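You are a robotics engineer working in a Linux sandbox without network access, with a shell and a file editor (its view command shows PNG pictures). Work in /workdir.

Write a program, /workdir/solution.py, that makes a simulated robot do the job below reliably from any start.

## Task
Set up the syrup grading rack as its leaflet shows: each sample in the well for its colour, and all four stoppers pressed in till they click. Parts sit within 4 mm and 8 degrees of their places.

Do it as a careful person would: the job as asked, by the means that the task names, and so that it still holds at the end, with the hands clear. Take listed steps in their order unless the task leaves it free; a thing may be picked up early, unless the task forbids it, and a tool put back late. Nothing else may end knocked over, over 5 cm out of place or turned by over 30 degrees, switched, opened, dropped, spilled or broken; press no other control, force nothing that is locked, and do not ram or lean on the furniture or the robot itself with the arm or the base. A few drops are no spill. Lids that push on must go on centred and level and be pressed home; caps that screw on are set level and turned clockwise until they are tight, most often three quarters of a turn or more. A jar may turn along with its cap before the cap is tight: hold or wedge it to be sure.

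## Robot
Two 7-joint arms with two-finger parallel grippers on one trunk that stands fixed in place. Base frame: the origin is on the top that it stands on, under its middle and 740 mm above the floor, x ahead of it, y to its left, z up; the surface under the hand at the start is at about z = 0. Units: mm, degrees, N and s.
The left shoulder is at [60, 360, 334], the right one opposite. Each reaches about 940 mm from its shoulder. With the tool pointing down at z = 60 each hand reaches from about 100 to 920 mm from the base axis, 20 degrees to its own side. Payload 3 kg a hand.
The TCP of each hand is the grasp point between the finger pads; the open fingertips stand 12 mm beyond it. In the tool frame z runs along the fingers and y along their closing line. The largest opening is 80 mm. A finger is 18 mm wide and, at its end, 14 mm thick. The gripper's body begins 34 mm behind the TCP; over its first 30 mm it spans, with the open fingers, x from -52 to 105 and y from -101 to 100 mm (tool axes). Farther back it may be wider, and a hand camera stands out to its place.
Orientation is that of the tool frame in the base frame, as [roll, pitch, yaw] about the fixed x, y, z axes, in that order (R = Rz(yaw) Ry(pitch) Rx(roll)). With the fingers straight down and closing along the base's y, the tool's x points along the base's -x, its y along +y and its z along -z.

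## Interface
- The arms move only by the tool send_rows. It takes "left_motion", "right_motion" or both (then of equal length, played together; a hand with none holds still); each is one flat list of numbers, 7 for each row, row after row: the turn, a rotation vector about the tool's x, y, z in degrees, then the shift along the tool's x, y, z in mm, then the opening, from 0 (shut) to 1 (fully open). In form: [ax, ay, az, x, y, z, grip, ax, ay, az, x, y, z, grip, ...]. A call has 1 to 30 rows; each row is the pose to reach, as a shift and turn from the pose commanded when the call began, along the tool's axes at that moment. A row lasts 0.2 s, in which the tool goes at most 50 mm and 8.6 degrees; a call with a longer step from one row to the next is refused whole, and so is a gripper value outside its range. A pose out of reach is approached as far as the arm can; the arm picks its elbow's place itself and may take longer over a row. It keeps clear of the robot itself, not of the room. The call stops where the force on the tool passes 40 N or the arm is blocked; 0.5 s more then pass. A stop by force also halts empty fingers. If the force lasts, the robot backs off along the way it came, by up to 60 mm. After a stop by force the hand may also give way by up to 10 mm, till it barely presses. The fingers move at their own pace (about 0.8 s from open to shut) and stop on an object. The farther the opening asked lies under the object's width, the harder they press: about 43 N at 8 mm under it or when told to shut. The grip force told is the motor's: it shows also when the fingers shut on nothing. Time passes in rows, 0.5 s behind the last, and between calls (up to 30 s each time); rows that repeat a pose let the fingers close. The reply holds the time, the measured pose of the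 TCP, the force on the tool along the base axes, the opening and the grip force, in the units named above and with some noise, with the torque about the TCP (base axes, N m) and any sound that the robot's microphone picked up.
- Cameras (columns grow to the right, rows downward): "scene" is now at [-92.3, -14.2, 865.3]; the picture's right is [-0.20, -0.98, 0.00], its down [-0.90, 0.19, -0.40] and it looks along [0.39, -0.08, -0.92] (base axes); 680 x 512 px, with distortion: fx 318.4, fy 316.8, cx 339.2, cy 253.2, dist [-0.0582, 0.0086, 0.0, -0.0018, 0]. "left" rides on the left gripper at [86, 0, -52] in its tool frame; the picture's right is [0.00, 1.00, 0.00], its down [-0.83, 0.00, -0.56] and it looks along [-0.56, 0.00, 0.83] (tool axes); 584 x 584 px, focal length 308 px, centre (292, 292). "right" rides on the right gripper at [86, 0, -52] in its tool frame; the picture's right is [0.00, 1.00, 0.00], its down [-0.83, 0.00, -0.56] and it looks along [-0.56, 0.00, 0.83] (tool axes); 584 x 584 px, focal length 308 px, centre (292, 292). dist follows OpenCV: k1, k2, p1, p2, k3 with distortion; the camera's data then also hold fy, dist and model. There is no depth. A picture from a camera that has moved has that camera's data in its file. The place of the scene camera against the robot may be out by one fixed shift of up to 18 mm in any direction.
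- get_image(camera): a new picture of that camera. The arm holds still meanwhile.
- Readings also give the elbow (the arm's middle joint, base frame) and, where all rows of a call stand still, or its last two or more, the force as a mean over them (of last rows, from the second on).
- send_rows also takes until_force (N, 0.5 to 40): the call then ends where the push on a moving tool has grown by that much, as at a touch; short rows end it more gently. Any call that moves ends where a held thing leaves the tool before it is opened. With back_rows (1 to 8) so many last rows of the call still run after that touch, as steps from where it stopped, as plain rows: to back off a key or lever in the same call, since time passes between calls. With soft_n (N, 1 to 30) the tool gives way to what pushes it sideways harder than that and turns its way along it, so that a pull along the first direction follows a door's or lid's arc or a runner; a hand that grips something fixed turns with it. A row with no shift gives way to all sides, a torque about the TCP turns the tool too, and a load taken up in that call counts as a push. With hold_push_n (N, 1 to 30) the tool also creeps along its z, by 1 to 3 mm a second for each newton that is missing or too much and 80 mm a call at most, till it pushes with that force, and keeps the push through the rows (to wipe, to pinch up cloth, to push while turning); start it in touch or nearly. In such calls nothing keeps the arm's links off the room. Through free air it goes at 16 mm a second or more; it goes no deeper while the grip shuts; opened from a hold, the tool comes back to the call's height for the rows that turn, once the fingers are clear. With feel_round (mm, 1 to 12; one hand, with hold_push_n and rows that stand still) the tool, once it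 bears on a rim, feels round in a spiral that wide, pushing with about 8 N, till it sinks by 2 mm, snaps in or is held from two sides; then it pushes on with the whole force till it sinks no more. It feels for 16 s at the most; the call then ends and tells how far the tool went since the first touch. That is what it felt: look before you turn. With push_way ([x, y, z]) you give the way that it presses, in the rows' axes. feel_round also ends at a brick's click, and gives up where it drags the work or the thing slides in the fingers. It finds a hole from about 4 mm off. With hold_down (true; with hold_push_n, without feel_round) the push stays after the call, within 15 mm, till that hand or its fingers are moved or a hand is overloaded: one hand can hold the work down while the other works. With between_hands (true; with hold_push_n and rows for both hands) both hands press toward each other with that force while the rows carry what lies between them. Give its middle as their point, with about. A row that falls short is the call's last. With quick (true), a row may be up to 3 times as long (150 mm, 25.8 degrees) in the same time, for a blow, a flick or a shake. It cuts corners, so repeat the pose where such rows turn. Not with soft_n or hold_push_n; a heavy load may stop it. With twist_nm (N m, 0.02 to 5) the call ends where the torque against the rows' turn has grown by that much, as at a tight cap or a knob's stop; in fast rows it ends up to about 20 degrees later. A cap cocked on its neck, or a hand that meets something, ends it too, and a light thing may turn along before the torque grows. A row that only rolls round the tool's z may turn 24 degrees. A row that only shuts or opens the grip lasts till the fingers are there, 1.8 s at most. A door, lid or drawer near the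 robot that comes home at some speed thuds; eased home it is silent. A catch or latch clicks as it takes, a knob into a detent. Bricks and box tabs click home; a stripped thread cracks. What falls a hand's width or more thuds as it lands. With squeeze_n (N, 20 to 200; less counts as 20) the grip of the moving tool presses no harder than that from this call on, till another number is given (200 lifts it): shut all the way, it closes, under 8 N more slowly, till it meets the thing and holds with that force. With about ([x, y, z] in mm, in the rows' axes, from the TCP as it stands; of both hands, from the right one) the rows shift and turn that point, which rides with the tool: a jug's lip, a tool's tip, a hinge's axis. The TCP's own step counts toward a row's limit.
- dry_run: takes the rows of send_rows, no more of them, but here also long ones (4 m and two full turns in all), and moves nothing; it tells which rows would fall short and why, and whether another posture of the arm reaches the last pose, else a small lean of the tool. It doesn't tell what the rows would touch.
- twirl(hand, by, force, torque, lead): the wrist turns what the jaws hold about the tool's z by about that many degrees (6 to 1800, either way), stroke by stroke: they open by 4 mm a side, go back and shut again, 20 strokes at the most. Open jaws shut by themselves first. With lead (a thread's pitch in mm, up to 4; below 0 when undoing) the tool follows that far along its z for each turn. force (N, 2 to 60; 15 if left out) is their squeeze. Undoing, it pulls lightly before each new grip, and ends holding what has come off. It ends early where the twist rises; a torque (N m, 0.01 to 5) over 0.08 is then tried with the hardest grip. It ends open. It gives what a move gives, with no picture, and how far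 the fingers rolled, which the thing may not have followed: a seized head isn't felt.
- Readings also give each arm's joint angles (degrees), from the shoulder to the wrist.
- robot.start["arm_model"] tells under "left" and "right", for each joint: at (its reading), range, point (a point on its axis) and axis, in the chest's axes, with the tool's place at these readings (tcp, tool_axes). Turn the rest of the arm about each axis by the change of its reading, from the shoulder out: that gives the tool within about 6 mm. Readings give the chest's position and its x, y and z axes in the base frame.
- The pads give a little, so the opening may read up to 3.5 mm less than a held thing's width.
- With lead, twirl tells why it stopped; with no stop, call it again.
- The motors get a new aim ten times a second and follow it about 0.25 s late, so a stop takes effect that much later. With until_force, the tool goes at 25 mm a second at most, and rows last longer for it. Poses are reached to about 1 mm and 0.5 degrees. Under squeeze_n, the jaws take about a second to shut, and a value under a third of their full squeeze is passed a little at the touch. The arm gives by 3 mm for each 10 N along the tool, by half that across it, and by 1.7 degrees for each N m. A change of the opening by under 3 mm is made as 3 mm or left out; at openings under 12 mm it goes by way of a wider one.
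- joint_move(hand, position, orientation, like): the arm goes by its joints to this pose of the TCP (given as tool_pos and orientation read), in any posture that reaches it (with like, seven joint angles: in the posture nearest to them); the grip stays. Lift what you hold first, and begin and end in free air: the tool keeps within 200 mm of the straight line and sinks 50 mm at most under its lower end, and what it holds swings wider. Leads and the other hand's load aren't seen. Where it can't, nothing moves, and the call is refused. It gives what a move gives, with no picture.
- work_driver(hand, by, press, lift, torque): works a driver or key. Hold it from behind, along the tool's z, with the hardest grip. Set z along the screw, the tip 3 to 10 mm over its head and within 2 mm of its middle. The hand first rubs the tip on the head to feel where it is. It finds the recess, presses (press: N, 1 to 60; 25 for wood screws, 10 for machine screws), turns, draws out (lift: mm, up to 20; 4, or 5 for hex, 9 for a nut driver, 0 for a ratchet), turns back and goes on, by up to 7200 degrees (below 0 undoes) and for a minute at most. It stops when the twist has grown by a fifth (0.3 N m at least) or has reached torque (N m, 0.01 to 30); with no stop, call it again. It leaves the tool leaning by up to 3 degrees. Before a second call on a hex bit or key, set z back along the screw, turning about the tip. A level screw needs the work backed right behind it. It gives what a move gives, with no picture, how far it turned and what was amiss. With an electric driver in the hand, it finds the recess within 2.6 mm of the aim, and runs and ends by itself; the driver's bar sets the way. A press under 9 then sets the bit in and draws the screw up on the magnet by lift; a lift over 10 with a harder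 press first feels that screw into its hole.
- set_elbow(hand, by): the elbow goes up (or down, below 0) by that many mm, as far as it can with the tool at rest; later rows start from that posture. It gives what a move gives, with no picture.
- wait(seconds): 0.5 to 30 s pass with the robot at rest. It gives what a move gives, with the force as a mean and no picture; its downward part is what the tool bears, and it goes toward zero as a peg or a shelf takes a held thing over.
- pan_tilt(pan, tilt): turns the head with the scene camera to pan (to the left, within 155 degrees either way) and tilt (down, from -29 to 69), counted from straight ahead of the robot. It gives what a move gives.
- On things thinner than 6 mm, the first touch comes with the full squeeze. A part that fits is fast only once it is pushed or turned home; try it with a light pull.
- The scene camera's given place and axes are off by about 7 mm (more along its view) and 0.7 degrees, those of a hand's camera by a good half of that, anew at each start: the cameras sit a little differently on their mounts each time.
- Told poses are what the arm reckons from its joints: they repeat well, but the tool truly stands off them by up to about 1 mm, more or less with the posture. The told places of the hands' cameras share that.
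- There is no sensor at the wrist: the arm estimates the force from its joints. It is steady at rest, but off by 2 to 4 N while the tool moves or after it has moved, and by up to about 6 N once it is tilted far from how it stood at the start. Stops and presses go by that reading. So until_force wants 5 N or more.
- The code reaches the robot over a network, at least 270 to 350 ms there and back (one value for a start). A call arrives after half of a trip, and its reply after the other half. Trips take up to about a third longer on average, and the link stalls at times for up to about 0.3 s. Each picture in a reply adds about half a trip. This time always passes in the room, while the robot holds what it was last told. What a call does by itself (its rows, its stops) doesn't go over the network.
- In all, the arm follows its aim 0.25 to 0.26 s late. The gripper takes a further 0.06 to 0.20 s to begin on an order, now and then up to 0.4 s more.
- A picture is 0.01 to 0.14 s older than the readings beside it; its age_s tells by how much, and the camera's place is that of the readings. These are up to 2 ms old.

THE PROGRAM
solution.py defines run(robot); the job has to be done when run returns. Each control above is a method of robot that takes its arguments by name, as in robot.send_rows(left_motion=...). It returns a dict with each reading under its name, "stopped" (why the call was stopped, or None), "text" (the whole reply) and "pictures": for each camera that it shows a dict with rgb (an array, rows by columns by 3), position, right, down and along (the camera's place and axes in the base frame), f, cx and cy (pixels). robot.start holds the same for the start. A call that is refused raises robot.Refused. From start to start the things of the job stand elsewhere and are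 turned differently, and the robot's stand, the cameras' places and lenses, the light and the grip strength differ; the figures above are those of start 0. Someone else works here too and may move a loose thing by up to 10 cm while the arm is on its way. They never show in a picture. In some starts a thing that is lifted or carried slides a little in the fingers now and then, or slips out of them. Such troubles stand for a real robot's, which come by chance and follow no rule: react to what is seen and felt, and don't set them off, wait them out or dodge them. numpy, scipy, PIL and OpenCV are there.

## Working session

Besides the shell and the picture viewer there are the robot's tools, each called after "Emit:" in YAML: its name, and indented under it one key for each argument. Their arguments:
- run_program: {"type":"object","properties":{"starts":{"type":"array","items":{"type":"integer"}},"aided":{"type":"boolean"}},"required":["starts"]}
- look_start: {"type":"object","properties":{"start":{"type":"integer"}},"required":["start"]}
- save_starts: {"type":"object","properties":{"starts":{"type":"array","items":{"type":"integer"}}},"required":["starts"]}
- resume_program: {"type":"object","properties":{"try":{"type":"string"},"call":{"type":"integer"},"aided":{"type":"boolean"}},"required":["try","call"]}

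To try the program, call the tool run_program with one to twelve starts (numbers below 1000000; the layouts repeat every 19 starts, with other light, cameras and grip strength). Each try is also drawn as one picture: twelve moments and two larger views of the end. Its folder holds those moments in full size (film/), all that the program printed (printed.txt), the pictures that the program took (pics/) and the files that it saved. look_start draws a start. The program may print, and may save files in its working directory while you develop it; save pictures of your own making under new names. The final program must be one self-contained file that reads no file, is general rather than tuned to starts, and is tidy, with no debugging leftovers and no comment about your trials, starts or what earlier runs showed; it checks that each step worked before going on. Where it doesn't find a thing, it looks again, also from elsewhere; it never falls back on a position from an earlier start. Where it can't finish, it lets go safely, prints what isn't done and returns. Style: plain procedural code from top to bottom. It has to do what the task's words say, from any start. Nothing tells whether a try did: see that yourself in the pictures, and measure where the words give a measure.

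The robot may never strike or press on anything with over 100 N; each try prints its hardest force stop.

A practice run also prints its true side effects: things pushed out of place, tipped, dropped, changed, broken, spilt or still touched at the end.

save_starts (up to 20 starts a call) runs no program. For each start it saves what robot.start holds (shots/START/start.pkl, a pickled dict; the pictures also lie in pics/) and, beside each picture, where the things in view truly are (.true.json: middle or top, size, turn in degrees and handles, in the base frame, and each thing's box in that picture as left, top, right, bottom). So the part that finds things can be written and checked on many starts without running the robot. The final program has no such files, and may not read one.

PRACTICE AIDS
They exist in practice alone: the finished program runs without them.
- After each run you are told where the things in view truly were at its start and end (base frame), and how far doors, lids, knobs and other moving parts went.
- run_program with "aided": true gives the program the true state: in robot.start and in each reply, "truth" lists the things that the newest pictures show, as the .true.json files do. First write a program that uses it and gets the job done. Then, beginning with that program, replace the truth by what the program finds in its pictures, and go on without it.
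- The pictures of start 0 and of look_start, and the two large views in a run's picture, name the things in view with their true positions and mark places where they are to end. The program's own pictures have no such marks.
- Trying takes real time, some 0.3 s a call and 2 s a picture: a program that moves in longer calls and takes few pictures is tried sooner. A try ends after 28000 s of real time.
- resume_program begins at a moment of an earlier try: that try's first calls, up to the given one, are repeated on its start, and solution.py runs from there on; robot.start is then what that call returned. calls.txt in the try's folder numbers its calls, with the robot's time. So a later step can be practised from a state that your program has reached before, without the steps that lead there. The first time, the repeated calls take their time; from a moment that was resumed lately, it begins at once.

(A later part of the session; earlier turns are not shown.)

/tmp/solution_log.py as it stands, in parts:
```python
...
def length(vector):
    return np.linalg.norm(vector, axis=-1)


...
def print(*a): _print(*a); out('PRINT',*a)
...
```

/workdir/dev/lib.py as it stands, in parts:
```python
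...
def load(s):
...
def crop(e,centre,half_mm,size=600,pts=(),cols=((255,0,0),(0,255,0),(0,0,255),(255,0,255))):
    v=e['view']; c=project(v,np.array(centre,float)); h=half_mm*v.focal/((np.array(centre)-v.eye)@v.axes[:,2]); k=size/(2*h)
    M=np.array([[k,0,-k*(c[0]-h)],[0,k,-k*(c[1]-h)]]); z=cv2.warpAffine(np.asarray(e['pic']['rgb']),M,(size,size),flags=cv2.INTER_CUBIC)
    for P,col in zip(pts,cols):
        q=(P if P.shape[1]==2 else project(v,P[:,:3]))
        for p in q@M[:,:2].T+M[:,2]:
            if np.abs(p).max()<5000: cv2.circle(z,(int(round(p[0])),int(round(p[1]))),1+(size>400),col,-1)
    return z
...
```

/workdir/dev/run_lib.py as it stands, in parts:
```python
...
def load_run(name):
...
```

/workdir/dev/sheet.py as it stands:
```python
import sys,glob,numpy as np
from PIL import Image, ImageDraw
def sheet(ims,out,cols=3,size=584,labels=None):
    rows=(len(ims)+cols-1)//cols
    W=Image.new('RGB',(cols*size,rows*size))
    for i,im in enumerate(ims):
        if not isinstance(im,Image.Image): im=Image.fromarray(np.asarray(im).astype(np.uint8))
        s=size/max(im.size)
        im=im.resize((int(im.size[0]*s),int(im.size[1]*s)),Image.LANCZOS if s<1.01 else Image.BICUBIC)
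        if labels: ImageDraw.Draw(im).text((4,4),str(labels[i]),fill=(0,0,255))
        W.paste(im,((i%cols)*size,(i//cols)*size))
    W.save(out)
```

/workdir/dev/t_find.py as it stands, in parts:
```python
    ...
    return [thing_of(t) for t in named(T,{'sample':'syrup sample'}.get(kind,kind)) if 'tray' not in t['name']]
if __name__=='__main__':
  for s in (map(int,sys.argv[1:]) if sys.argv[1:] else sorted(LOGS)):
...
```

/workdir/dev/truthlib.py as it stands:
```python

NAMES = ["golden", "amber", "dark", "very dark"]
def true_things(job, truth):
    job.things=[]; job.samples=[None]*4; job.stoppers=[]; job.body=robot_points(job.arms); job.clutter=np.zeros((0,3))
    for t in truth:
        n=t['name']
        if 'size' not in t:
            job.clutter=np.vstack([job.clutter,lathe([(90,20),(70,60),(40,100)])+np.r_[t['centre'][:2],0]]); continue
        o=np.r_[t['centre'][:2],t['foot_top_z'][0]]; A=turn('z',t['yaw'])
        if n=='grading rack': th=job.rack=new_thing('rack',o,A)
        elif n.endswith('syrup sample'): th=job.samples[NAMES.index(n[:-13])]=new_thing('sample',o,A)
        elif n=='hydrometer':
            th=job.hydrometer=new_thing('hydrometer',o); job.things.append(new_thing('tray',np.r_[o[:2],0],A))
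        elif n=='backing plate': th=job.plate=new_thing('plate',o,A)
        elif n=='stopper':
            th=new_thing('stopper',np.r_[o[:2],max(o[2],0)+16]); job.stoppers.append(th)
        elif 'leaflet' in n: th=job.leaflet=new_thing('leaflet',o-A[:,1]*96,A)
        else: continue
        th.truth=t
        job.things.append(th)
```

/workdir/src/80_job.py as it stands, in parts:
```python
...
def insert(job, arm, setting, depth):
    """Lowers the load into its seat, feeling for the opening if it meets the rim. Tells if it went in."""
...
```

```bash
cd /workdir; cat dev/x_log.py; cat dev/run_lib.py; cat dev/ts.sh dev/odd.sh dev/build.sh dev/ed.py
```

```text
import pickle, time, traceback
np.set_printoptions(precision=1, suppress=True, linewidth=170)
LOG=[]; OUT=[]; STACK=[]; JOB=[]; TRUTH=[]
_print=print
def out(*a): OUT.append(f"{JOB[0].now['time'] if JOB else 0:6.1f} "+'  '*len(STACK)+' '.join(str(x) for x in a))
def print(*a): _print(*a); out('PRINT',*a)
def remember(tr):
    for t in tr:
        for k in [k for k,o in enumerate(TRUTH) if o['name']==t['name'] and (t['name']!='stopper' or length(np.subtract(o['centre'],t['centre']))<10)][::-1]: TRUTH.pop(k)
        TRUTH.append(t)
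def vs(th):
    c=[t for t in TRUTH if {'sample':'syrup sample','tray':'stopper tray'}.get(th.kind,th.kind) in t['name'] and ('tray' in t['name'])==(th.kind=='tray')]
    m=th.origin+th.axes@{'sample':[0,0,36.5],'stopper':[0,0,-5],'hydrometer':[0,0,65.5],'plate':[0,0,45],'rack':[0,0,20],'leaflet':[0,96,133],'tray':[0,-3,15]}[th.kind]
    s=f"{th.kind[:4]}{th.well} {th.origin} t{tilt_of(th):.0f} s{getattr(th,'score',0):.2f}{' H' if th.home else ' R' if th.in_rack else ''}"
    if not c: return s
    t=min(c,key=lambda t:length(t['centre']-m))
    return s+f" err{m-t['centre']} t{t['tilt']} {t['name'][:6]}"
def look(job,arm):
    r=job.robot.get_image(camera=arm.hand); tr=r.get('truth',[]); remember(tr)
    LOG.append(dict(tag='survey' if 'survey' in STACK else 'calib' if 'get_bearings' in STACK else (STACK[-1],),cam=arm.hand,pic=r['pictures'][arm.hand],truth=tr,now={k:v for k,v in job.now.items() if k not in('pictures','truth','text')}))
    out('look',len(LOG)-1)
    return view_of(r['pictures'][arm.hand], arm, *tool_now(job, arm), width_now(job, arm))
def state(job,arm):
    n=job.now; extra=[l for l in n['text'].split('\n') if not l.startswith(('left_','right_','time','chest','head')) and 'allow a turn' not in l]
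    return f"{pose_now(job,arm)} F{n[arm.hand+'_ft_force']} M{n[arm.hand+'_moment']} w{n[arm.hand+'_grip_width']} "+' '.join(extra).replace('the force on the tool changed by as much as was asked; the commanded pose now lies on the row\'s line, as far along as the tool got','F')[:220]
def show_plan(p): return None if p is None else f"{p.arm.hand} {p.search} {p.settings_for.__name__[9:]} c{p.cost:.0f} g{p.grasp} o{p.opening} s{p.setting}"
def traced(name,after=None):
    f=globals()[name]
    def g(*a,**k):
        if a and hasattr(a[0],'robot') and not JOB: JOB.append(a[0])
        STACK.append(name)
        try: r=f(*a,**k)
        except Setback as e:
            if not hasattr(e,'told'): e.told=1; out('SETBACK in',name,e)
            raise
        finally: STACK.pop()
        if after: out(name,after(r,*a))
        return r
    globals()[name]=g
for n in ('survey','get_bearings','close_looks','put_in_rack','put_down','press_stopper','let_go','check_neighbours'): traced(n)
traced('take_stock',lambda r,job,v:str(r)+''.join('\n          '+vs(t) for t in job.things if not t.home)+f'\n          bare {[s for s,_ in job.bare]} clutter {len(job.clutter)}')
traced('plan_for',lambda r,job,t:vs(t)+' '+show_plan(r))
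traced('prepare',lambda r,*a:show_plan(r))
traced('relocate',lambda r,job,t,v:vs(t))
traced('take',lambda r,job,p:state(job,p.arm))
traced('look_at_load',lambda r,job,arm:vs(arm.load.thing))
traced('fit_rack',lambda r,*a:vs(r))
traced('setting_near',lambda r,*a:r)
traced('lower',lambda r,job,arm,*a:state(job,arm))
traced('feel_round',lambda r,job,arm,*a:state(job,arm))
traced('check_seat',lambda r,job,t,v:f'{r} '+vs(t))
traced('calibrate',lambda r,arm,*a:f'{r} {arm.mount}')
LIMIT=[1100]
class Wrap:
    def __init__(s,r): s.r=r; s.start=r.start; s.Refused=r.Refused; s.n=0
    def __getattr__(s,k):
        f=getattr(s.r,k)
        def g(**a):
            s.n+=1
            if s.n>LIMIT[0]: raise RuntimeError('call limit')
            try: r=f(**a)
            except s.Refused as e: out('REFUSED',k,str(e)[:150]); raise
            t=r['text']
            if k=='dry_run' and 'fall short' in t: out('DRY',t[:420].replace('\n',' ').replace('hand would fall short','').split('degrees')[0])
            if k=='send_rows' and 'until_force' not in a and 'hold_push_n' not in a and (r['stopped'] or 'heard' in t or 'short' in t): out('SEND',' '.join(l for l in t.split('\n') if not l.startswith(('left_','right_','time','chest','head')) and 'allow a turn' not in l)[:200])
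            if k=='send_rows' and STACK[-1:]==['take'] and 'until_force' in a and (r['stopped'] or 'short' in t): out('TAKESTOP',r['stopped'],t[-200:])
            return r
        return g
SNAP={}
_do_step=do_step
def do_step(job,*a,**k):
    r=job.robot; job.robot=None; now=job.now; job.now={k:v for k,v in now.items() if k not in('pictures','truth')}
    SNAP[r.n]=pickle.dumps(job); job.robot=r; job.now=now; out('STEP',a[:2],'call',r.n)
    return _do_step(job,*a,**k)
_run=run
def run(robot):
    remember(robot.start.get('truth',[]))
    try: _run(Wrap(robot))
    except Exception: print(traceback.format_exc()[-700:])
    finally:
        pickle.dump(SNAP,open('snap.pkl','wb')); pickle.dump((robot.start,LOG),open('log.pkl','wb')); pickle.dump([a.mount for a in JOB[0].arms],open('mounts.pkl','wb')); open('out.txt','w').write('\n'.join(OUT)+'\n')
from lib import *
def load_run(name):
    st,L=pickle.load(open(f'/workdir/runs/{name}/log.pkl','rb'))
    arms=[new_arm(st,h) for h in HANDS]
    job=Record(now=st,arms=arms,tried=[],things=[],body=robot_points(arms),hues=HUES.copy(),clutter=np.zeros((0,3)),bare=[],doubted=[],clicked=False)
    for a,m in zip(job.arms,pickle.load(open(f'/workdir/runs/{name}/mounts.pkl','rb'))): a.mount=m
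    for e in L:
        a=job.arms[HANDS.index(e['cam'])]; n=e['now']
        e['view']=view_of(e['pic'],a,np.array(n[a.hand+'_tool_pos']),turn('xyz',n[a.hand+'_orientation']),n[a.hand+'_grip_width'])
    return job,L
def raw(e,size=584):
    im=np.asarray(e['pic']['rgb']).copy()
    return cv2.resize(im,(size,size),interpolation=cv2.INTER_AREA)
def stocked(name,idx=range(8)):
    """job after the first stock-taking, with the samples put into the rack"""
    job,L=load_run(name)
    views=[L[i]['view'] for i in idx]
    job.rack=thing_of([t for e in L[:8] for t in named(e['truth'],'grading rack')][0]); job.things=[job.rack]
    take_stock(job,views)
    for t in job.things:
        if t.kind=='sample': t.origin,t.axes=seat_of(job,'sample',t.well),job.rack.axes; t.home=t.in_rack=t.pressed=True
    return job,L
def show_plan(p): return None if p is None else f"{p.arm.hand} {p.search} {p.settings_for.__name__[9:]} c{p.cost:.0f} g{p.grasp} o{p.opening} s{p.setting} j{p.joints.round()}"
def cached(name):
    f=f'/tmp/job_{name}.pkl'
    if not os.path.exists(f):
        job,L=stocked(name); job.now=None; pickle.dump(job,open(f,'wb'))
    return pickle.load(open(f,'rb'))
def stopper_near(job,p): return min((t for t in job.things if t.kind=='stopper'),key=lambda t:length(t.origin[:2]-np.array(p)))
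def snap(name,call):
    job=pickle.loads(pickle.load(open(f'/workdir/runs/{name}/snap.pkl','rb'))[call]); job.tried=getattr(job,"tried",getattr(job,"failures",[])); return job
def plan_map(job,extra=(),size=520,centre=(330,0),half=420):
    im=np.full((size,size,3),255,np.uint8); k=size/(2*half)
    def px(P): return np.c_[size/2-(P[:,1]-centre[1])*k,size/2-(P[:,0]-centre[0])*k].round().astype(int)
    for P,col in [(job.body,(150,150,150)),(job.clutter,(0,160,0))]+[(cloud_of(t),{'sample':(255,120,0),'stopper':(150,0,0),'rack':(170,130,90)}.get(t.kind,(80,80,255))) for t in job.things]+[(P,(255,0,255)) for P in extra]:
        for p in px(P): cv2.circle(im,tuple(p.tolist()),1,col,-1)
    return im
#!/bin/bash
# usage: ts.sh run from to [width]   trace without routine lines; stock lines only for tilted or doubtful things
awk -v a=$2 -v b=$3 '/^ *[0-9]+\.[0-9] /{t=$1+0} t>=a && t<=b' /workdir/runs/$1/out.txt | grep -v 'check_seat True.* H \|bare \[\|tray0\|leaf0\|   rack0\|fit_rack\|setting_near\|PRINT\|look [0-9]*$\|take_stock True\|^          .*\] t[0-4] s0.[5-9]' | sed 's/stopped in row [0-9]* ([a-z]* hand)//; s/  */ /g; s/\[ /[/g; s/\. /  /g;s/  */ /g; s/ M\[[^]]*\]//' | cut -c1-${4:-190}
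#!/bin/bash
# usage: odd.sh run...   shows the lines of traces that are out of the ordinary
for s in "$@"; do echo "== $s"; grep -E "SETBACK|DRY|TAKESTOP|SEND|check_seat False|relocate|look_at_load|take_stock False|press_stopper" /workdir/runs/$s/out.txt | python3 -c "
import sys,re
n=0
for l in sys.stdin:
    m=re.search(r'err\[([^\]]*)\]',l)
    if m and 'False' not in l and max(abs(float(x)) for x in m[1].split()[:2])<2 and abs(float(m[1].split()[2]))<3: continue
    n+=1
    if n<9: print(re.sub(' +',' ',l.strip())[:150])
"; done
#!/bin/bash
# usage: build.sh [extra files]  -> solution.py
cd /workdir; cat src/*.py "$@" > solution.py; python3 -m py_compile solution.py
def sub(f,old,new,n=1):
    s=open('/workdir/src/'+f).read(); assert s.count(old)>=1,(f,old); open('/workdir/src/'+f,'w').write(s.replace(old,new) if n==0 else s.replace(old,new,n))
def between(f,a,b,new):
    s=open('/workdir/src/'+f).read(); i=s.index(a); j=s.index(b,i) if b else len(s); open('/workdir/src/'+f,'w').write(s[:i]+new+s[j:])
```

```bash
cd /workdir; dev/odd.sh 028_start130 028_start114 028_start117 028_start127 028_start116 2>&1 | cut -c1-220 | head -90
```

```text
== 028_start130
472.1 SETBACK in put_down the right arm has no way to [312. 137. 57. 120. -24.]
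473.8 SETBACK in put_down the right arm has no way to [312. 137. 57. 120. -24.]
473.8 SETBACK in put_down the right arm has no way to [312. 137. 57. 60. -24.]
473.8 SETBACK in put_down the right arm has no way to [311. 138. 57. 0. -24.]
473.8 SETBACK in put_down the right arm has no way to [187. 24. 57. 180. -24.]
473.8 SETBACK in put_down the right arm has no way to [187. -27. 57. 180. -24.]
473.8 SETBACK in put_down the right arm has no way to [186. 25. 57. 240. -24.]
753.3 relocate stop2 [ 273.2 -365.2 10.2] t59 s0.43 err[ -0.2 47.8 -10.4] t0 stoppe
== 028_start114
513.3 SEND right hand out of reach, approached as far as the arm can: row 2 (row 2: the arm would meet the robot's body; short by 6.0 mm and 0.0 degre
514.6 SETBACK in take the right arm didn't get to [ 181. -363. 85. -20. 54.] (None)
514.6 SEND right hand out of reach, approached as far as the arm can: row 1 (row 1: the arm would meet the robot's body; short by 18.0 mm and 0.0 degr
515.8 SETBACK in put_down the right arm has no way to [ 231. -117. 67. 180. 50.]
515.8 SETBACK in put_down the right arm has no way to [189. -86. 67. -60. 50.]
515.8 SEND right hand out of reach, approached as far as the arm can: row 1 (row 1: the arm would meet the robot's body; short by 10.0 mm and 0.0 degr
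521.8 SETBACK in put_down the stopper doesn't get down at [ 181. -363.]
602.0 DRY right : row 1, 2, 3, 4, 5, 6, 7, 8, 9, 10, 11, 12, 13, 14, 15, 16 (row 1: the arm would meet the robot's body; short by 68.0 mm and 0.0
== 028_start117
526.7 SEND stopped in row 4 (left hand): the held thing left the tool; the commanded pose is now the measured one
528.3 SETBACK in put_in_rack the left arm didn't get to [ 253. -11. 174. -125. 0.] (stopped in row 4 (left hand): the held thing left the tool; the co
562.6 SETBACK in plan_for neither hand gets at the hydrometer at [ 336. -194. 14.]
597.2 SETBACK in plan_for neither hand gets at the hydrometer at [ 336. -194. 14.]
633.1 SETBACK in plan_for neither hand gets at the hydrometer at [ 336. -194. 14.]
724.5 SETBACK in put_in_rack the plate isn't home
859.0 SETBACK in plan_for neither hand gets at the hydrometer at [ 334. -194. 12.]
947.2 SETBACK in plan_for neither hand gets at the hydrometer at [ 334. -194. 12.]
== 028_start127
286.0 look_at_load samp3 [362. 125.5 65.2] t4 s0.67 err[-1.3 2.1 -0.4] t0 very d
439.9 look_at_load stop2 [311.8 131.1 129.8] t0 s0.79 err[-2.2 0.1 0.8] t0 stoppe
577.3 look_at_load stop3 [365.3 124.1 124. ] t47 s0.84 err[ 3.6 4.9 -3.5] t1 stoppe
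577.3 SETBACK in setting_near the stopper has turned in the fingers
== 028_start116
344.0 SETBACK in take the fingers didn't get hold of the stopper
```

```bash
cd /workdir; dev/ts.sh 028_start130 330 800 170 | head -110
```

```text
 330.9 lower [395.3 -66.3 102.5 -52.7 -6.2] F[-2.1, -1.3, 0.8] w21.5 : F
 333.6 lower [395.1 -65.1 101.7 -52.7 -6.4] F[0.1, -0.6, 2.5] w21.8 : F
 350.9 lower [394.6 -65.9 115.7 -142.6 -0.1] F[0.3, 0.0, 1.4] w0.0 : F
 355.4 lower [394.8 -66 114.6 -142.6 0 ] F[-1.0, 0.9, 3.3] w0.0 heard: snap : F
 356.8 STEP ('stopper', 1) call 179
 356.8 plan_for stop1 [189.5 -497.4 16.2] t0 s0.71 err[0.5 -0.4 -0.8] t0 stoppe right coarse in_rack c55 g[192.9 -500.8 25.9 -45 44 ] o41.0 s[354.8 -102.3 105.2 -52.7 44 
 383.3 relocate stop1 [189.7 -497.1 17.7] t0 s0.71 err[0.7 -0.1 0.7] t0 stoppe
 383.3 prepare right fine in_rack c51 g[193.8 -501.1 27.5 -45 39 ] o41.0 s[355.3 -102.9 105.3 -52.7 39 ]
 394.6 take [194 -500.9 83.2 -45.1 39 ] F[0.8, -0.9, -0.1] w21.1 
 399.7 look_at_load stop1 [352.7 -98.3 128 ] t0 s0.71 err[0.7 -0.3 1 ] t0 stoppe
 405.2 lower [355.7 -104 107.4 -53.1 38.7] F[-0.2, -1.4, 0.6] w21.1 : F
 408.1 lower [356.3 -104.1 103.7 -53 38.9] F[0.6, -1.4, 1.7] w21.5 heard: snap : F
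 411.0 STEP ('stopper', 2) call 207
 411.0 plan_for stop2 [474.4 -340.3 11.6] t139 s0.71 err[0.2 0.7 0.4] t139 stoppe right sweep on_table c158 g[472.1 -317.3 18.9 0 -15 ] o80.0 s[312.5 137.2 26.8 120 -24 ]
 460.9 relocate stop2 [473.9 -340.8 12 ] t138 s0.71 err[-0.4 0.3 0.7] t139 stoppe
 460.9 prepare right sweep on_table c152 g[471.6 -317.8 19.2 0 -15 ] o80.0 s[312.5 137.3 26.6 120 -24 ]
 472.1 take [471 -317.4 74.4 -0 -15 ] F[-0.5, -1.9, -1.7] w22.9 
 472.1 SETBACK in put_down the right arm has no way to [312 137 57 120 -24.]
 473.8 SETBACK in put_down the right arm has no way to [312 137 57 120 -24.]
 473.8 SETBACK in put_down the right arm has no way to [312 137 57 60 -24.]
 473.8 SETBACK in put_down the right arm has no way to [311 138 57 0 -24.]
 473.8 SETBACK in put_down the right arm has no way to [187 24 57 180 -24.]
 473.8 SETBACK in put_down the right arm has no way to [187 -27 57 180 -24.]
 473.8 SETBACK in put_down the right arm has no way to [186 25 57 240 -24.]
 482.6 lower [471.8 -317.8 18.2 -0 -15 ] F[0.6, -1.5, 1.4] w22.6 : F
 stop0 [472.6 -318.1 12.2] t148 s0.72 err[-1 0.6 1.4] t149 stoppe
 517.8 STEP ('stopper', 2) call 251
 517.8 plan_for stop2 [472.6 -318.1 12.2] t148 s0.72 err[-1 0.6 1.4] t149 stoppe left sweep on_table c129 g[471.1 -318.1 19.3 -0 -10 ] o41.0 s[390 97 26.3 -120 -24 ]
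 566.3 relocate stop2 [473.9 -318.2 11.3] t147 s0.72 err[0.2 0.6 0.4] t149 stoppe
 566.3 prepare left sweep on_table c132 g[472.3 -318.2 18.3 0 -10 ] o41.0 s[389.9 97.1 26.1 -120 -24 ]
 577.6 take [472.4 -317.3 72.6 -0.1 -9.9] F[0.3, 0.8, 0.5] w21.8 
 589.7 lower [389.1 97.3 24.1 -119.8 -24 ] F[-0.1, -0.5, 1.8] w21.8 : F
 stop0 [384.6 89 13 ] t180 s0.74 err[0.6 0 0 ] t180 stoppe
 629.0 STEP ('stopper', 2) call 296
 629.0 plan_for stop2 [384.6 89 13 ] t180 s0.74 err[0.6 0 0 ] t180 stoppe right coarse on_table c108 g[383.8 87.8 21.2 60 -12 ] o41.0 s[187.8 27.1 25.3 60 50 ]
 670.2 relocate stop2 [384.2 89 12.7] t180 s0.74 err[0.2 0 -0.3] t180 stoppe
 670.2 prepare right fine on_table c105 g[382.8 86.6 21.5 60 -18 ] o41.0 s[188 27.5 26 60 50 ]
 681.2 take [382.8 86.1 76.4 60.1 -18 ] F[0.0, -0.1, -0.5] w21.5 
 690.0 lower [187.9 28.1 22.6 59.9 49.7] F[1.9, -2.2, 0.4] w21.5 : F
 stop0 [274.5 -360 10.4] t13 s0.43 err[-0.2 58 -12.5] t0 stoppe
 723.7 STEP ('stopper', 2) call 338
 723.7 plan_for stop2 [274.5 -360 10.4] t13 s0.43 err[-0.2 58 -12.5] t0 stoppe left coarse in_rack c35 g[274.5 -360 16.8 -90 0 ] o41.0 s[307.7 -131.6 101.7 -82.6 -12.1]
 753.3 relocate stop2 [273.2 -365.2 10.2] t59 s0.43 err[-0.2 47.8 -10.4] t0 stoppe
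 753.3 plan_for stop2 [273.2 -365.2 10.2] t59 s0.43 err[-0.2 47.8 -10.4] t0 stoppe left coarse in_rack c68 g[273.2 -365.2 15 -67.6 0 ] o32.0 s[307.6 -137.1 98 -82.6 58.8]
 773.2 relocate stop2 [273.2 -365 10.6] t55 s0.43 err[0.8 48.8 -10.3] t0 stoppe
 773.2 plan_for stop2 [273.2 -365 10.6] t55 s0.43 err[0.8 48.8 -10.3] t0 stoppe left coarse in_rack c50 g[272.3 -363.9 16.8 -50.8 -12 ] o41.0 s[310.1 -136.5 100.2 -52.6 4
 794.1 relocate stop2 [273.4 -365.1 10.3] t48 s0.43 err[1 49.2 -11 ] t0 stoppe
 794.1 prepare left fine in_rack c48 g[272.5 -364.1 16.5 -47.3 -9 ] o41.0 s[310 -135.9 100.7 -52.6 39.1]
```

```bash
cd /workdir; cat dev/lib.py | head -60; grep -n "look [0-9]*$" runs/028_start130/out.txt | awk '$2>685 && $2<760' | tr '\n' ' '; grep -h "relocate stop" runs/02[5-8]_*/out.txt | sed 's/.* s0\./0./' | awk '{print $1}' | sort | uniq -c | tr '\n' ' '
```

```text
import sys,glob,pickle,json,time,os
sys.path.insert(0,'/workdir/dev')
from sheet import *
for f in sorted(glob.glob('/workdir/src/*.py'))+['/workdir/dev/truthlib.py']: exec(compile(open(f).read(),f,'exec'))
np.set_printoptions(precision=1,suppress=True,linewidth=170)
def start_truth(s):
    d={}
    for c in ['scene','left','right']:
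        for t in json.load(open(f'/workdir/shots/{s}/pics/000_{c}.true.json'))['things']: d[(t['name'],tuple(t['centre']))]=t
    return list(d.values())
def offline_job(s):
    st=pickle.load(open(f'/workdir/shots/{s}/start.pkl','rb'))
    job=Record(now=st,arms=[new_arm(st,h) for h in HANDS],tried=[])
    true_things(job,start_truth(s)); return job
LOGS={0:'011_start0',1:'010_start1',7:'010_start7',19:'014_start19',31:'014_start31',35:'014_start35',20:'014_start20',26:'014_start26',24:'014_start24',5:'007_start5',13:'007_start13',16:'007_start16'}
for d in sorted(glob.glob('/workdir/runs/*/log.pkl')):
    n=d.split('/')[-2]
    if int(n[:3])>14: LOGS[int(n.split('start')[1])]=n
def load(s):
    st,L=pickle.load(open(f'/workdir/runs/{LOGS[s]}/log.pkl','rb'))
    job=Record(now=st,arms=[new_arm(st,h) for h in HANDS],tried=[],things=[])
    f=f'/workdir/dev/mounts/{s}.npy'
    if os.path.exists(f):
        m=np.load(f)
        for a,x in zip(job.arms,m): a.mount=x[4:]; a.rack=x[:4]
    for e in L:
        if e['cam']!='scene':
            a=job.arms[HANDS.index(e['cam'])]; n=e['now']
            e['view']=view_of(e['pic'],a,np.array(n[a.hand+'_tool_pos']),turn('xyz',n[a.hand+'_orientation']),n[a.hand+'_grip_width'])
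    T=[]
    for e in L:
        if e['tag'] in('scene','survey','calib'):
            for t in e['truth']:
                if not any(o['name']==t['name'] and (t['name']!='stopper' or length(np.subtract(o['centre'],t['centre']))<10) for o in T): T.append(t)
    return job,L,T
def named(T,n): return [t for t in T if n in t['name']]
def crop(e,centre,half_mm,size=600,pts=(),cols=((255,0,0),(0,255,0),(0,0,255),(255,0,255))):
    v=e['view']; c=project(v,np.array(centre,float)); h=half_mm*v.focal/((np.array(centre)-v.eye)@v.axes[:,2]); k=size/(2*h)
    M=np.array([[k,0,-k*(c[0]-h)],[0,k,-k*(c[1]-h)]]); z=cv2.warpAffine(np.asarray(e['pic']['rgb']),M,(size,size),flags=cv2.INTER_CUBIC)
    for P,col in zip(pts,cols):
        q=(P if P.shape[1]==2 else project(v,P[:,:3]))
        for p in q@M[:,:2].T+M[:,2]:
            if np.abs(p).max()<5000: cv2.circle(z,(int(round(p[0])),int(round(p[1]))),1+(size>400),col,-1)
    return z
def tags(L,*k): return [e for e in L if tuple(e['tag'][:len(k)])==k]
def thing_of(t):
    n=t['name']; o=np.r_[t['centre'][:2],t['foot_top_z'][0]]
    k='sample' if 'syrup sample' in n else {'stopper':'stopper','hydrometer':'hydrometer','backing plate':'plate','grading rack':'rack'}[n]
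    return new_thing(k,o+16.5*UP*(k=='stopper'),turn('z',t['yaw']))
def overlay(e,th,half,size=380):
    v=e['view']; m=moved_marks(marks_of(v,th),th.axes,th.origin)
    return crop(e,np.vstack(parts_of(th)).mean(0),half,size,[m],[(0,255,0)])
219: 699.4   look 69 220: 702.3   look 70 221: 705.0   look 71 222: 707.7   look 72 223: 715.7   look 73 224: 718.6   look 74 225: 721.0   look 75 226: 723.7   look 76 246: 746.1     look 77 247: 751.0     look 78 248: 753.3     look 79       2 0.39       3 0.43       1 0.55       2 0.59       1 0.64       1 0.66       3 0.67       5 0.68       2 0.69       5 0.70       8 0.71       5 0.72       6 0.73       6 0.74       5 0.75       8 0.76       5 0.77       8 0.78      14 0.79       8 0.80       3 0.81       4 0.82       3 0.83       4 0.84 
```

```bash
cd /workdir; grep "relocate stop" runs/02[5-8]_*/out.txt | grep -E "s0\.[345]" | cut -c1-170; cat > /tmp/a.py <<'E'
import sys; sys.path.insert(0,'/workdir/dev')
from run_lib import *
job,L=load_run('028_start130')
T=[t for e in L[69:77] for t in e['truth'] if t['name']=='stopper' and length(np.subtract(t['centre'][:2],[188,27]))<40]
print(T[:1])
c=T[0]['centre'] if T else [188,27,10]
ims=[crop(e,c,45,280) for e in L[69:77]]
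from PIL import Image
Image.fromarray(np.vstack([np.hstack(ims[:4]),np.hstack(ims[4:])])).save('/tmp/v.png')
E
python3 /tmp/a.py
```

```text
runs/026_start94/out.txt: 449.2   relocate stop2 [ 258.4 -443.6   22.5] t0 s0.59 err[ 0.4 -0.6 -0.5] t0 stoppe
runs/028_start128/out.txt: 503.1   relocate stop3 [ 183.9 -189.7    8. ] t177 s0.59 err[-0.3  0.4  1. ] t180 stoppe
runs/028_start130/out.txt: 753.3   relocate stop2 [ 273.2 -365.2   10.2] t59 s0.43 err[ -0.2  47.8 -10.4] t0 stoppe
runs/028_start130/out.txt: 773.2   relocate stop2 [ 273.2 -365.    10.6] t55 s0.43 err[  0.8  48.8 -10.3] t0 stoppe
runs/028_start130/out.txt: 794.1   relocate stop2 [ 273.4 -365.1   10.3] t48 s0.43 err[  1.   49.2 -11. ] t0 stoppe
runs/028_start130/out.txt:1024.2   relocate stop2 [ 415.3 -334.1   14. ] t65 s0.55 err[-57.4   2.7  -3.1] t139 stoppe
runs/028_start130/out.txt:1184.9   relocate stop2 [194.6  21.   10.3] t92 s0.39 err[ 3.3 -1.8 -0.5] t90 stoppe
runs/028_start130/out.txt:1209.8   relocate stop2 [191.2  23.   11.8] t91 s0.39 err[-0.2  0.3  0.9] t90 stoppe
[{'name': 'stopper', 'centre': [194.0, 27.0, 11.0], 'size': [23.0, 23.0, 23.0], 'yaw': -34.0, 'tilt': 90, 'foot_top_z': [-2.0, 25.0]}]
```

View /tmp/v.png

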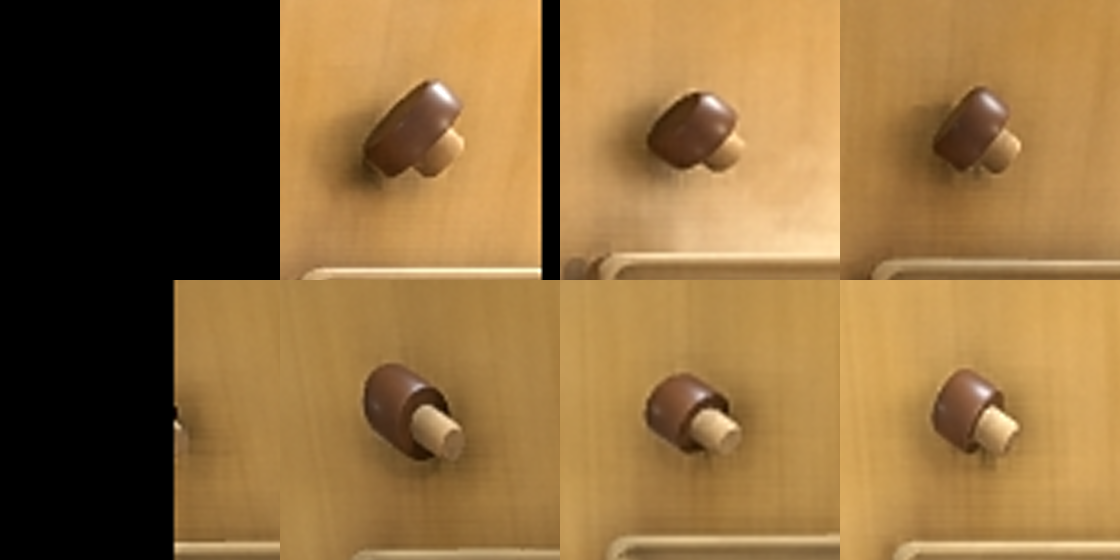

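```bash
cd /workdir; cat > /tmp/a.py <<'E'
import sys; sys.path.insert(0,'/workdir/dev')
from run_lib import *
job,L=load_run('028_start130')
for i,e in enumerate(L):
    if i>=69:
        T=[t for t in e['truth'] if t['name']=='stopper' and length(np.subtract(t['centre'][:2],[188,27]))<60]
        if T: print(i,e['now']['time'],T[0]['centre'],T[0]['yaw'],T[0]['tilt'],end=' | ')
E
python3 /tmp/a.py; echo; dev/ts.sh 028_start130 1100 1330 170 | head -40
```

```text
69 699.4 [194.0, 27.0, 11.0] -34.0 90 | 70 702.3 [194.0, 27.0, 11.0] -34.0 90 | 71 705.0 [194.0, 27.0, 11.0] -34.0 90 | 72 707.7 [194.0, 27.0, 11.0] -34.0 90 | 73 715.7 [194.0, 27.0, 11.0] -34.0 90 | 74 718.6 [194.0, 27.0, 11.0] -34.0 90 | 75 721.0 [194.0, 27.0, 11.0] -34.0 90 | 76 723.7 [194.0, 27.0, 11.0] -34.0 90 | 77 746.1 [194.0, 27.0, 11.0] -34.0 90 | 78 751.0 [194.0, 27.0, 11.0] -34.0 90 | 79 753.3 [194.0, 27.0, 11.0] -34.0 90 | 80 765.9 [194.0, 27.0, 11.0] -34.0 90 | 81 771.0 [194.0, 27.0, 11.0] -34.0 90 | 82 773.2 [194.0, 27.0, 11.0] -34.0 90 | 83 786.9 [194.0, 27.0, 11.0] -34.0 90 | 84 792.0 [194.0, 27.0, 11.0] -34.0 90 | 85 794.1 [194.0, 27.0, 11.0] -34.0 90 | 86 812.1 [194.0, 27.0, 11.0] -34.0 90 | 87 815.0 [194.0, 27.0, 11.0] -34.0 90 | 88 817.6 [194.0, 27.0, 11.0] -34.0 90 | 89 820.4 [194.0, 27.0, 11.0] -34.0 90 | 90 828.5 [194.0, 27.0, 11.0] -34.0 90 | 91 831.4 [194.0, 27.0, 11.0] -34.0 90 | 92 833.9 [194.0, 27.0, 11.0] -34.0 90 | 93 836.3 [194.0, 27.0, 11.0] -34.0 90 | 94 862.5 [194.0, 27.0, 11.0] -34.0 90 | 95 867.4 [194.0, 27.0, 11.0] -34.0 90 | 96 869.5 [194.0, 27.0, 11.0] -34.0 90 | 97 877.6 [194.0, 27.0, 11.0] -34.0 90 | 98 881.2 [194.0, 27.0, 11.0] -34.0 90 | 99 883.7 [194.0, 27.0, 11.0] -34.0 90 | 100 886.5 [194.0, 27.0, 11.0] -34.0 90 | 101 894.6 [194.0, 27.0, 11.0] -34.0 90 | 102 897.5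 [194.0, 27.0, 11.0] -34.0 90 | 103 900.0 [194.0, 27.0, 11.0] -34.0 90 | 104 902.8 [194.0, 27.0, 11.0] -34.0 90 | 105 929.6 [194.0, 27.0, 11.0] -34.0 90 | 106 934.7 [194.0, 27.0, 11.0] -34.0 90 | 107 936.7 [194.0, 27.0, 11.0] -34.0 90 | 108 952.5 [194.0, 27.0, 11.0] -34.0 90 | 109 955.5 [194.0, 27.0, 11.0] -34.0 90 | 110 958.0 [194.0, 27.0, 11.0] -34.0 90 | 111 960.7 [194.0, 27.0, 11.0] -34.0 90 | 112 968.7 [194.0, 27.0, 11.0] -34.0 90 | 113 971.6 [194.0, 27.0, 11.0] -34.0 90 | 114 974.1 [194.0, 27.0, 11.0] -34.0 90 | 115 976.9 [194.0, 27.0, 11.0] -34.0 90 | 116 1017.0 [194.0, 27.0, 11.0] -34.0 90 | 117 1022.0 [194.0, 27.0, 11.0] -34.0 90 | 118 1024.2 [194.0, 27.0, 11.0] -34.0 90 | 119 1062.9 [194.0, 27.0, 11.0] -34.0 90 | 120 1065.9 [194.0, 27.0, 11.0] -34.0 90 | 121 1068.4 [194.0, 27.0, 11.0] -34.0 90 | 122 1071.1 [194.0, 27.0, 11.0] -34.0 90 | 123 1079.3 [194.0, 27.0, 11.0] -34.0 90 | 124 1082.3 [194.0, 27.0, 11.0] -34.0 90 | 125 1084.9 [194.0, 27.0, 11.0] -34.0 90 | 126 1087.6 [194.0, 27.0, 11.0] -34.0 90 | 127 1113.0 [194.0, 27.0, 11.0] -34.0 90 | 128 1118.7 [194.0, 27.0, 11.0] -34.0 90 | 129 1120.8 [194.0, 27.0, 11.0] -34.0 90 | 130 1132.9 [194.0, 27.0, 11.0] -34.0 90 | 131 1135.8 [194.0, 27.0, 11.0] -34.0 90 | 132 1138.4 [194.0, 27.0, 11.0] -34.0 90 | 133 1142.1 [194.0, 27.0, 11.0] -34.0 90 | 134 1150.1 [194.0, 27.0, 11.0] -34.0 90 | 135 1153.0 [194.0, 27.0, 11.0] -34.0 90 | 136 1155.5 [194.0, 27.0, 11.0] -34.0 90 | 137 1158.3 [194.0, 27.0, 11.0] -34.0 90 | 138 1177.9 [194.0, 27.0, 11.0] -34.0 90 | 139 1182.7 [194.0, 27.0, 11.0] -34.0 90 | 140 1184.9 [194.0, 27.0, 11.0] -34.0 90 | 141 1202.4 [194.0, 27.0, 11.0] -34.0 90 | 142 1207.5 [194.0, 27.0, 11.0] -34.0 90 | 143 1209.8 [194.0, 27.0, 11.0] -34.0 90 | 
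1120.8 SETBACK in relocate the stopper isn't at [302 -350 19.]
 plat0 [420.2 -289.9 14.6] t7 s0.41 err[2.7 5.6 -8.8] t12 backin
 hydr0 [362.6 -309.8 -2.8] t2 s0.34 err[3 -0.8 -30.4] t14 hydrom
 stop0 [196.8 17.9 12.8] t88 s0.39 err[-1.2 -12.1 1.7] t90 stoppe
1158.3 STEP ('stopper', 2) call 547
1158.3 plan_for stop2 [196.8 17.9 12.8] t88 s0.39 err[-1.2 -12.1 1.7] t90 stoppe right coarse in_rack c55 g[201.1 21.2 19.2 37.3 51 ] o41.0 s[314.2 -132.5 101.1 187.4 -37
1184.9 relocate stop2 [194.6 21 10.3] t92 s0.39 err[3.3 -1.8 -0.5] t90 stoppe
1184.9 plan_for stop2 [194.6 21 10.3] t92 s0.39 err[3.3 -1.8 -0.5] t90 stoppe right coarse on_table c52 g[194.6 21 15 236.7 0 ] o41.0 s[388.5 95.5 24.4 240 -24 ]
1209.8 relocate stop2 [191.2 23 11.8] t91 s0.39 err[-0.2 0.3 0.9] t90 stoppe
1209.8 prepare right fine on_table c54 g[191.2 23 15.3 238 0 ] o41.0 s[388.2 95.1 23.3 240 -24 ]
1220.6 take [190.9 23.5 69.7 238.2 0 ] F[-0.5, -1.1, -0.1] w21.5 
1228.7 lower [388.4 95 22.9 239.8 -24 ] F[1.2, -2.3, 1.2] w21.5 : F
 plat0 [420.5 -289.3 14.8] t7 s0.39 err[2.7 6.1 -8.6] t12 backin
 hydr0 [361.6 -308.8 -3 ] t3 s0.38 err[2.5 -0.7 -30.6] t14 hydrom
 stop0 [387.9 94.8 18.9] t61 s0.80 err[0.1 -0.5 0.4] t59 stoppe
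1269.0 STEP ('stopper', 2) call 604
1269.0 plan_for stop2 [387.9 94.8 18.9] t61 s0.80 err[0.1 -0.5 0.4] t59 stoppe left coarse in_rack c45 g[386 91.5 26.3 -120 33 ] o41.0 s[309 -128.2 102.5 -112.6 -27.5]
1295.2 relocate stop2 [388.1 95.3 19.3] t59 s0.80 err[0.3 0 0.7] t59 stoppe
1295.2 prepare left fine in_rack c44 g[385.6 91.1 26.8 -120.2 33 ] o41.0 s[308.8 -128.9 103.6 -112.6 -26.2]
1305.8 take [385.6 91 81.5 -120.2 33.2] F[0.2, -1.1, -0.5] w21.5 
1309.9 look_at_load stop2 [308.1 -133 130.1] t0 s0.80 err[1.1 -0 0.1] t1 stoppe
1315.5 lower [309.3 -128.7 105 -113 -26.5] F[-1.2, -2.0, 2.6] w21.5 : F
1318.5 lower [310 -129.2 101.2 -113 -26.9] F[-3.1, 1.4, 19.6] w21.5 heard: snap
1322.1 STEP ('stopper', 3) call 630
1322.1 plan_for stop3 [154.9 -410.7 16.5] t0 s0.68 err[-0.1 -0.7 -0.5] t0 stoppe right fine in_rack c78 g[160.3 -416.1 25.5 -45 57 ] o41.0 s[269 -170.7 104.5 -53.1 57 ]
```

```bash
cd /workdir; cat > dev/sets.py <<'E'
"""collects survey sets (8 views) that show a loose stopper that is not upright, plus some ordinary ones"""
from run_lib import *
def survey_sets(L):
    idx=[i for i,e in enumerate(L) if e['tag']=='survey']; sets=[]; cur=[]
    for i in idx:
        if cur and (i!=cur[-1]+1 or len(cur)==8): sets.append(cur); cur=[]
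        cur.append(i)
    return [s for s in sets+[cur] if len(s)>=7]
def truth_in(L,s):
    T=[]
    for i in s:
        for t in L[i]['truth']:
            if not any(o['name']==t['name'] and (t['name']!='stopper' or length(np.subtract(o['centre'],t['centre']))<10) for o in T): T.append(t)
    return T
if __name__=='__main__':
    out=[]; 
    for d in sorted(glob.glob('/workdir/runs/*/mounts.pkl')):
        n=d.split('/')[-2]
        if int(n[:3])<16 or not os.path.exists(f'/workdir/runs/{n}/log.pkl'): continue
        try: st,L=pickle.load(open(f'/workdir/runs/{n}/log.pkl','rb'))
        except Exception as e: print(n,e); continue
        seen=set()
        for k,s in enumerate(survey_sets(L)):
            T=truth_in(L,s); loose=[t for t in T if t['name']=='stopper' and t['centre'][2]<50]
            odd=tuple(sorted(tuple(np.round(np.array(t['centre'])/8)) for t in loose if t['tilt']>15))
            if odd and odd not in seen:
                seen.add(odd); out.append((n,s,[t['tilt'] for t in loose]))
    pickle.dump(out,open('/workdir/dev/odd_sets.pkl','wb'))
    print(len(out)); print([(n,s[0],t) for n,s,t in out])
E
cd dev; time python3 sets.py
```

```text
48
[('017_start38', 40, [120, 0]), ('017_start38', 56, [90]), ('017_start38', 66, [59]), ('017_start43', 0, [0, 59, 0, 0]), ('017_start51', 0, [0, 0, 0, 90]), ('017_start52', 0, [0, 147, 0, 0]), ('017_start52', 44, [126]), ('017_start52', 54, [180]), ('017_start52', 64, [180]), ('017_start52', 74, [180]), ('017_start52', 84, [180]), ('017_start52', 94, [180]), ('017_start52', 104, [180]), ('017_start54', 0, [139, 0, 0, 0]), ('017_start54', 40, [90, 0]), ('017_start54', 50, [59, 0]), ('017_start54', 65, [59]), ('022_start51', 0, [0, 0, 0, 90]), ('022_start51', 52, [59]), ('022_start52', 0, [0, 147, 0, 0]), ('022_start52',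 52, [59]), ('022_start54', 0, [139, 0, 0, 0]), ('022_start54', 47, [90, 0]), ('022_start54', 61, [59, 0]), ('024_start61', 127, [0, 59, 0]), ('024_start65', 140, [59, 0, 0]), ('025_start82', 42, [59, 0, 0]), ('025_start82', 53, [59, 0, 0]), ('025_start88', 52, [59]), ('025_start88', 63, [90]), ('025_start88', 74, [90]), ('025_start91', 37, [59, 0, 0, 0]), ('028_start116', 37, [59, 0, 0, 0]), ('028_start116', 53, [90, 0, 0]), ('028_start116', 74, [90]), ('028_start119', 0, [0, 59, 0, 0]), ('028_start119', 52, [90]), ('028_start119', 63, [59]), ('028_start127', 0, [0, 0, 0, 90]), ('028_start127', 52, [59]), ('028_start128', 0, [0, 147, 0, 0]), ('028_start128', 52, [180]), ('028_start128', 63, [59]), ('028_start130', 0, [139, 0, 0, 0]), ('028_start130', 47, [149, 0]), ('028_start130', 58, [180, 0]), ('028_start130', 69, [90, 0]), ('028_start130', 144, [59, 0])]
real	0m5.955s
user	0m0.936s
sys	0m2.153s
```

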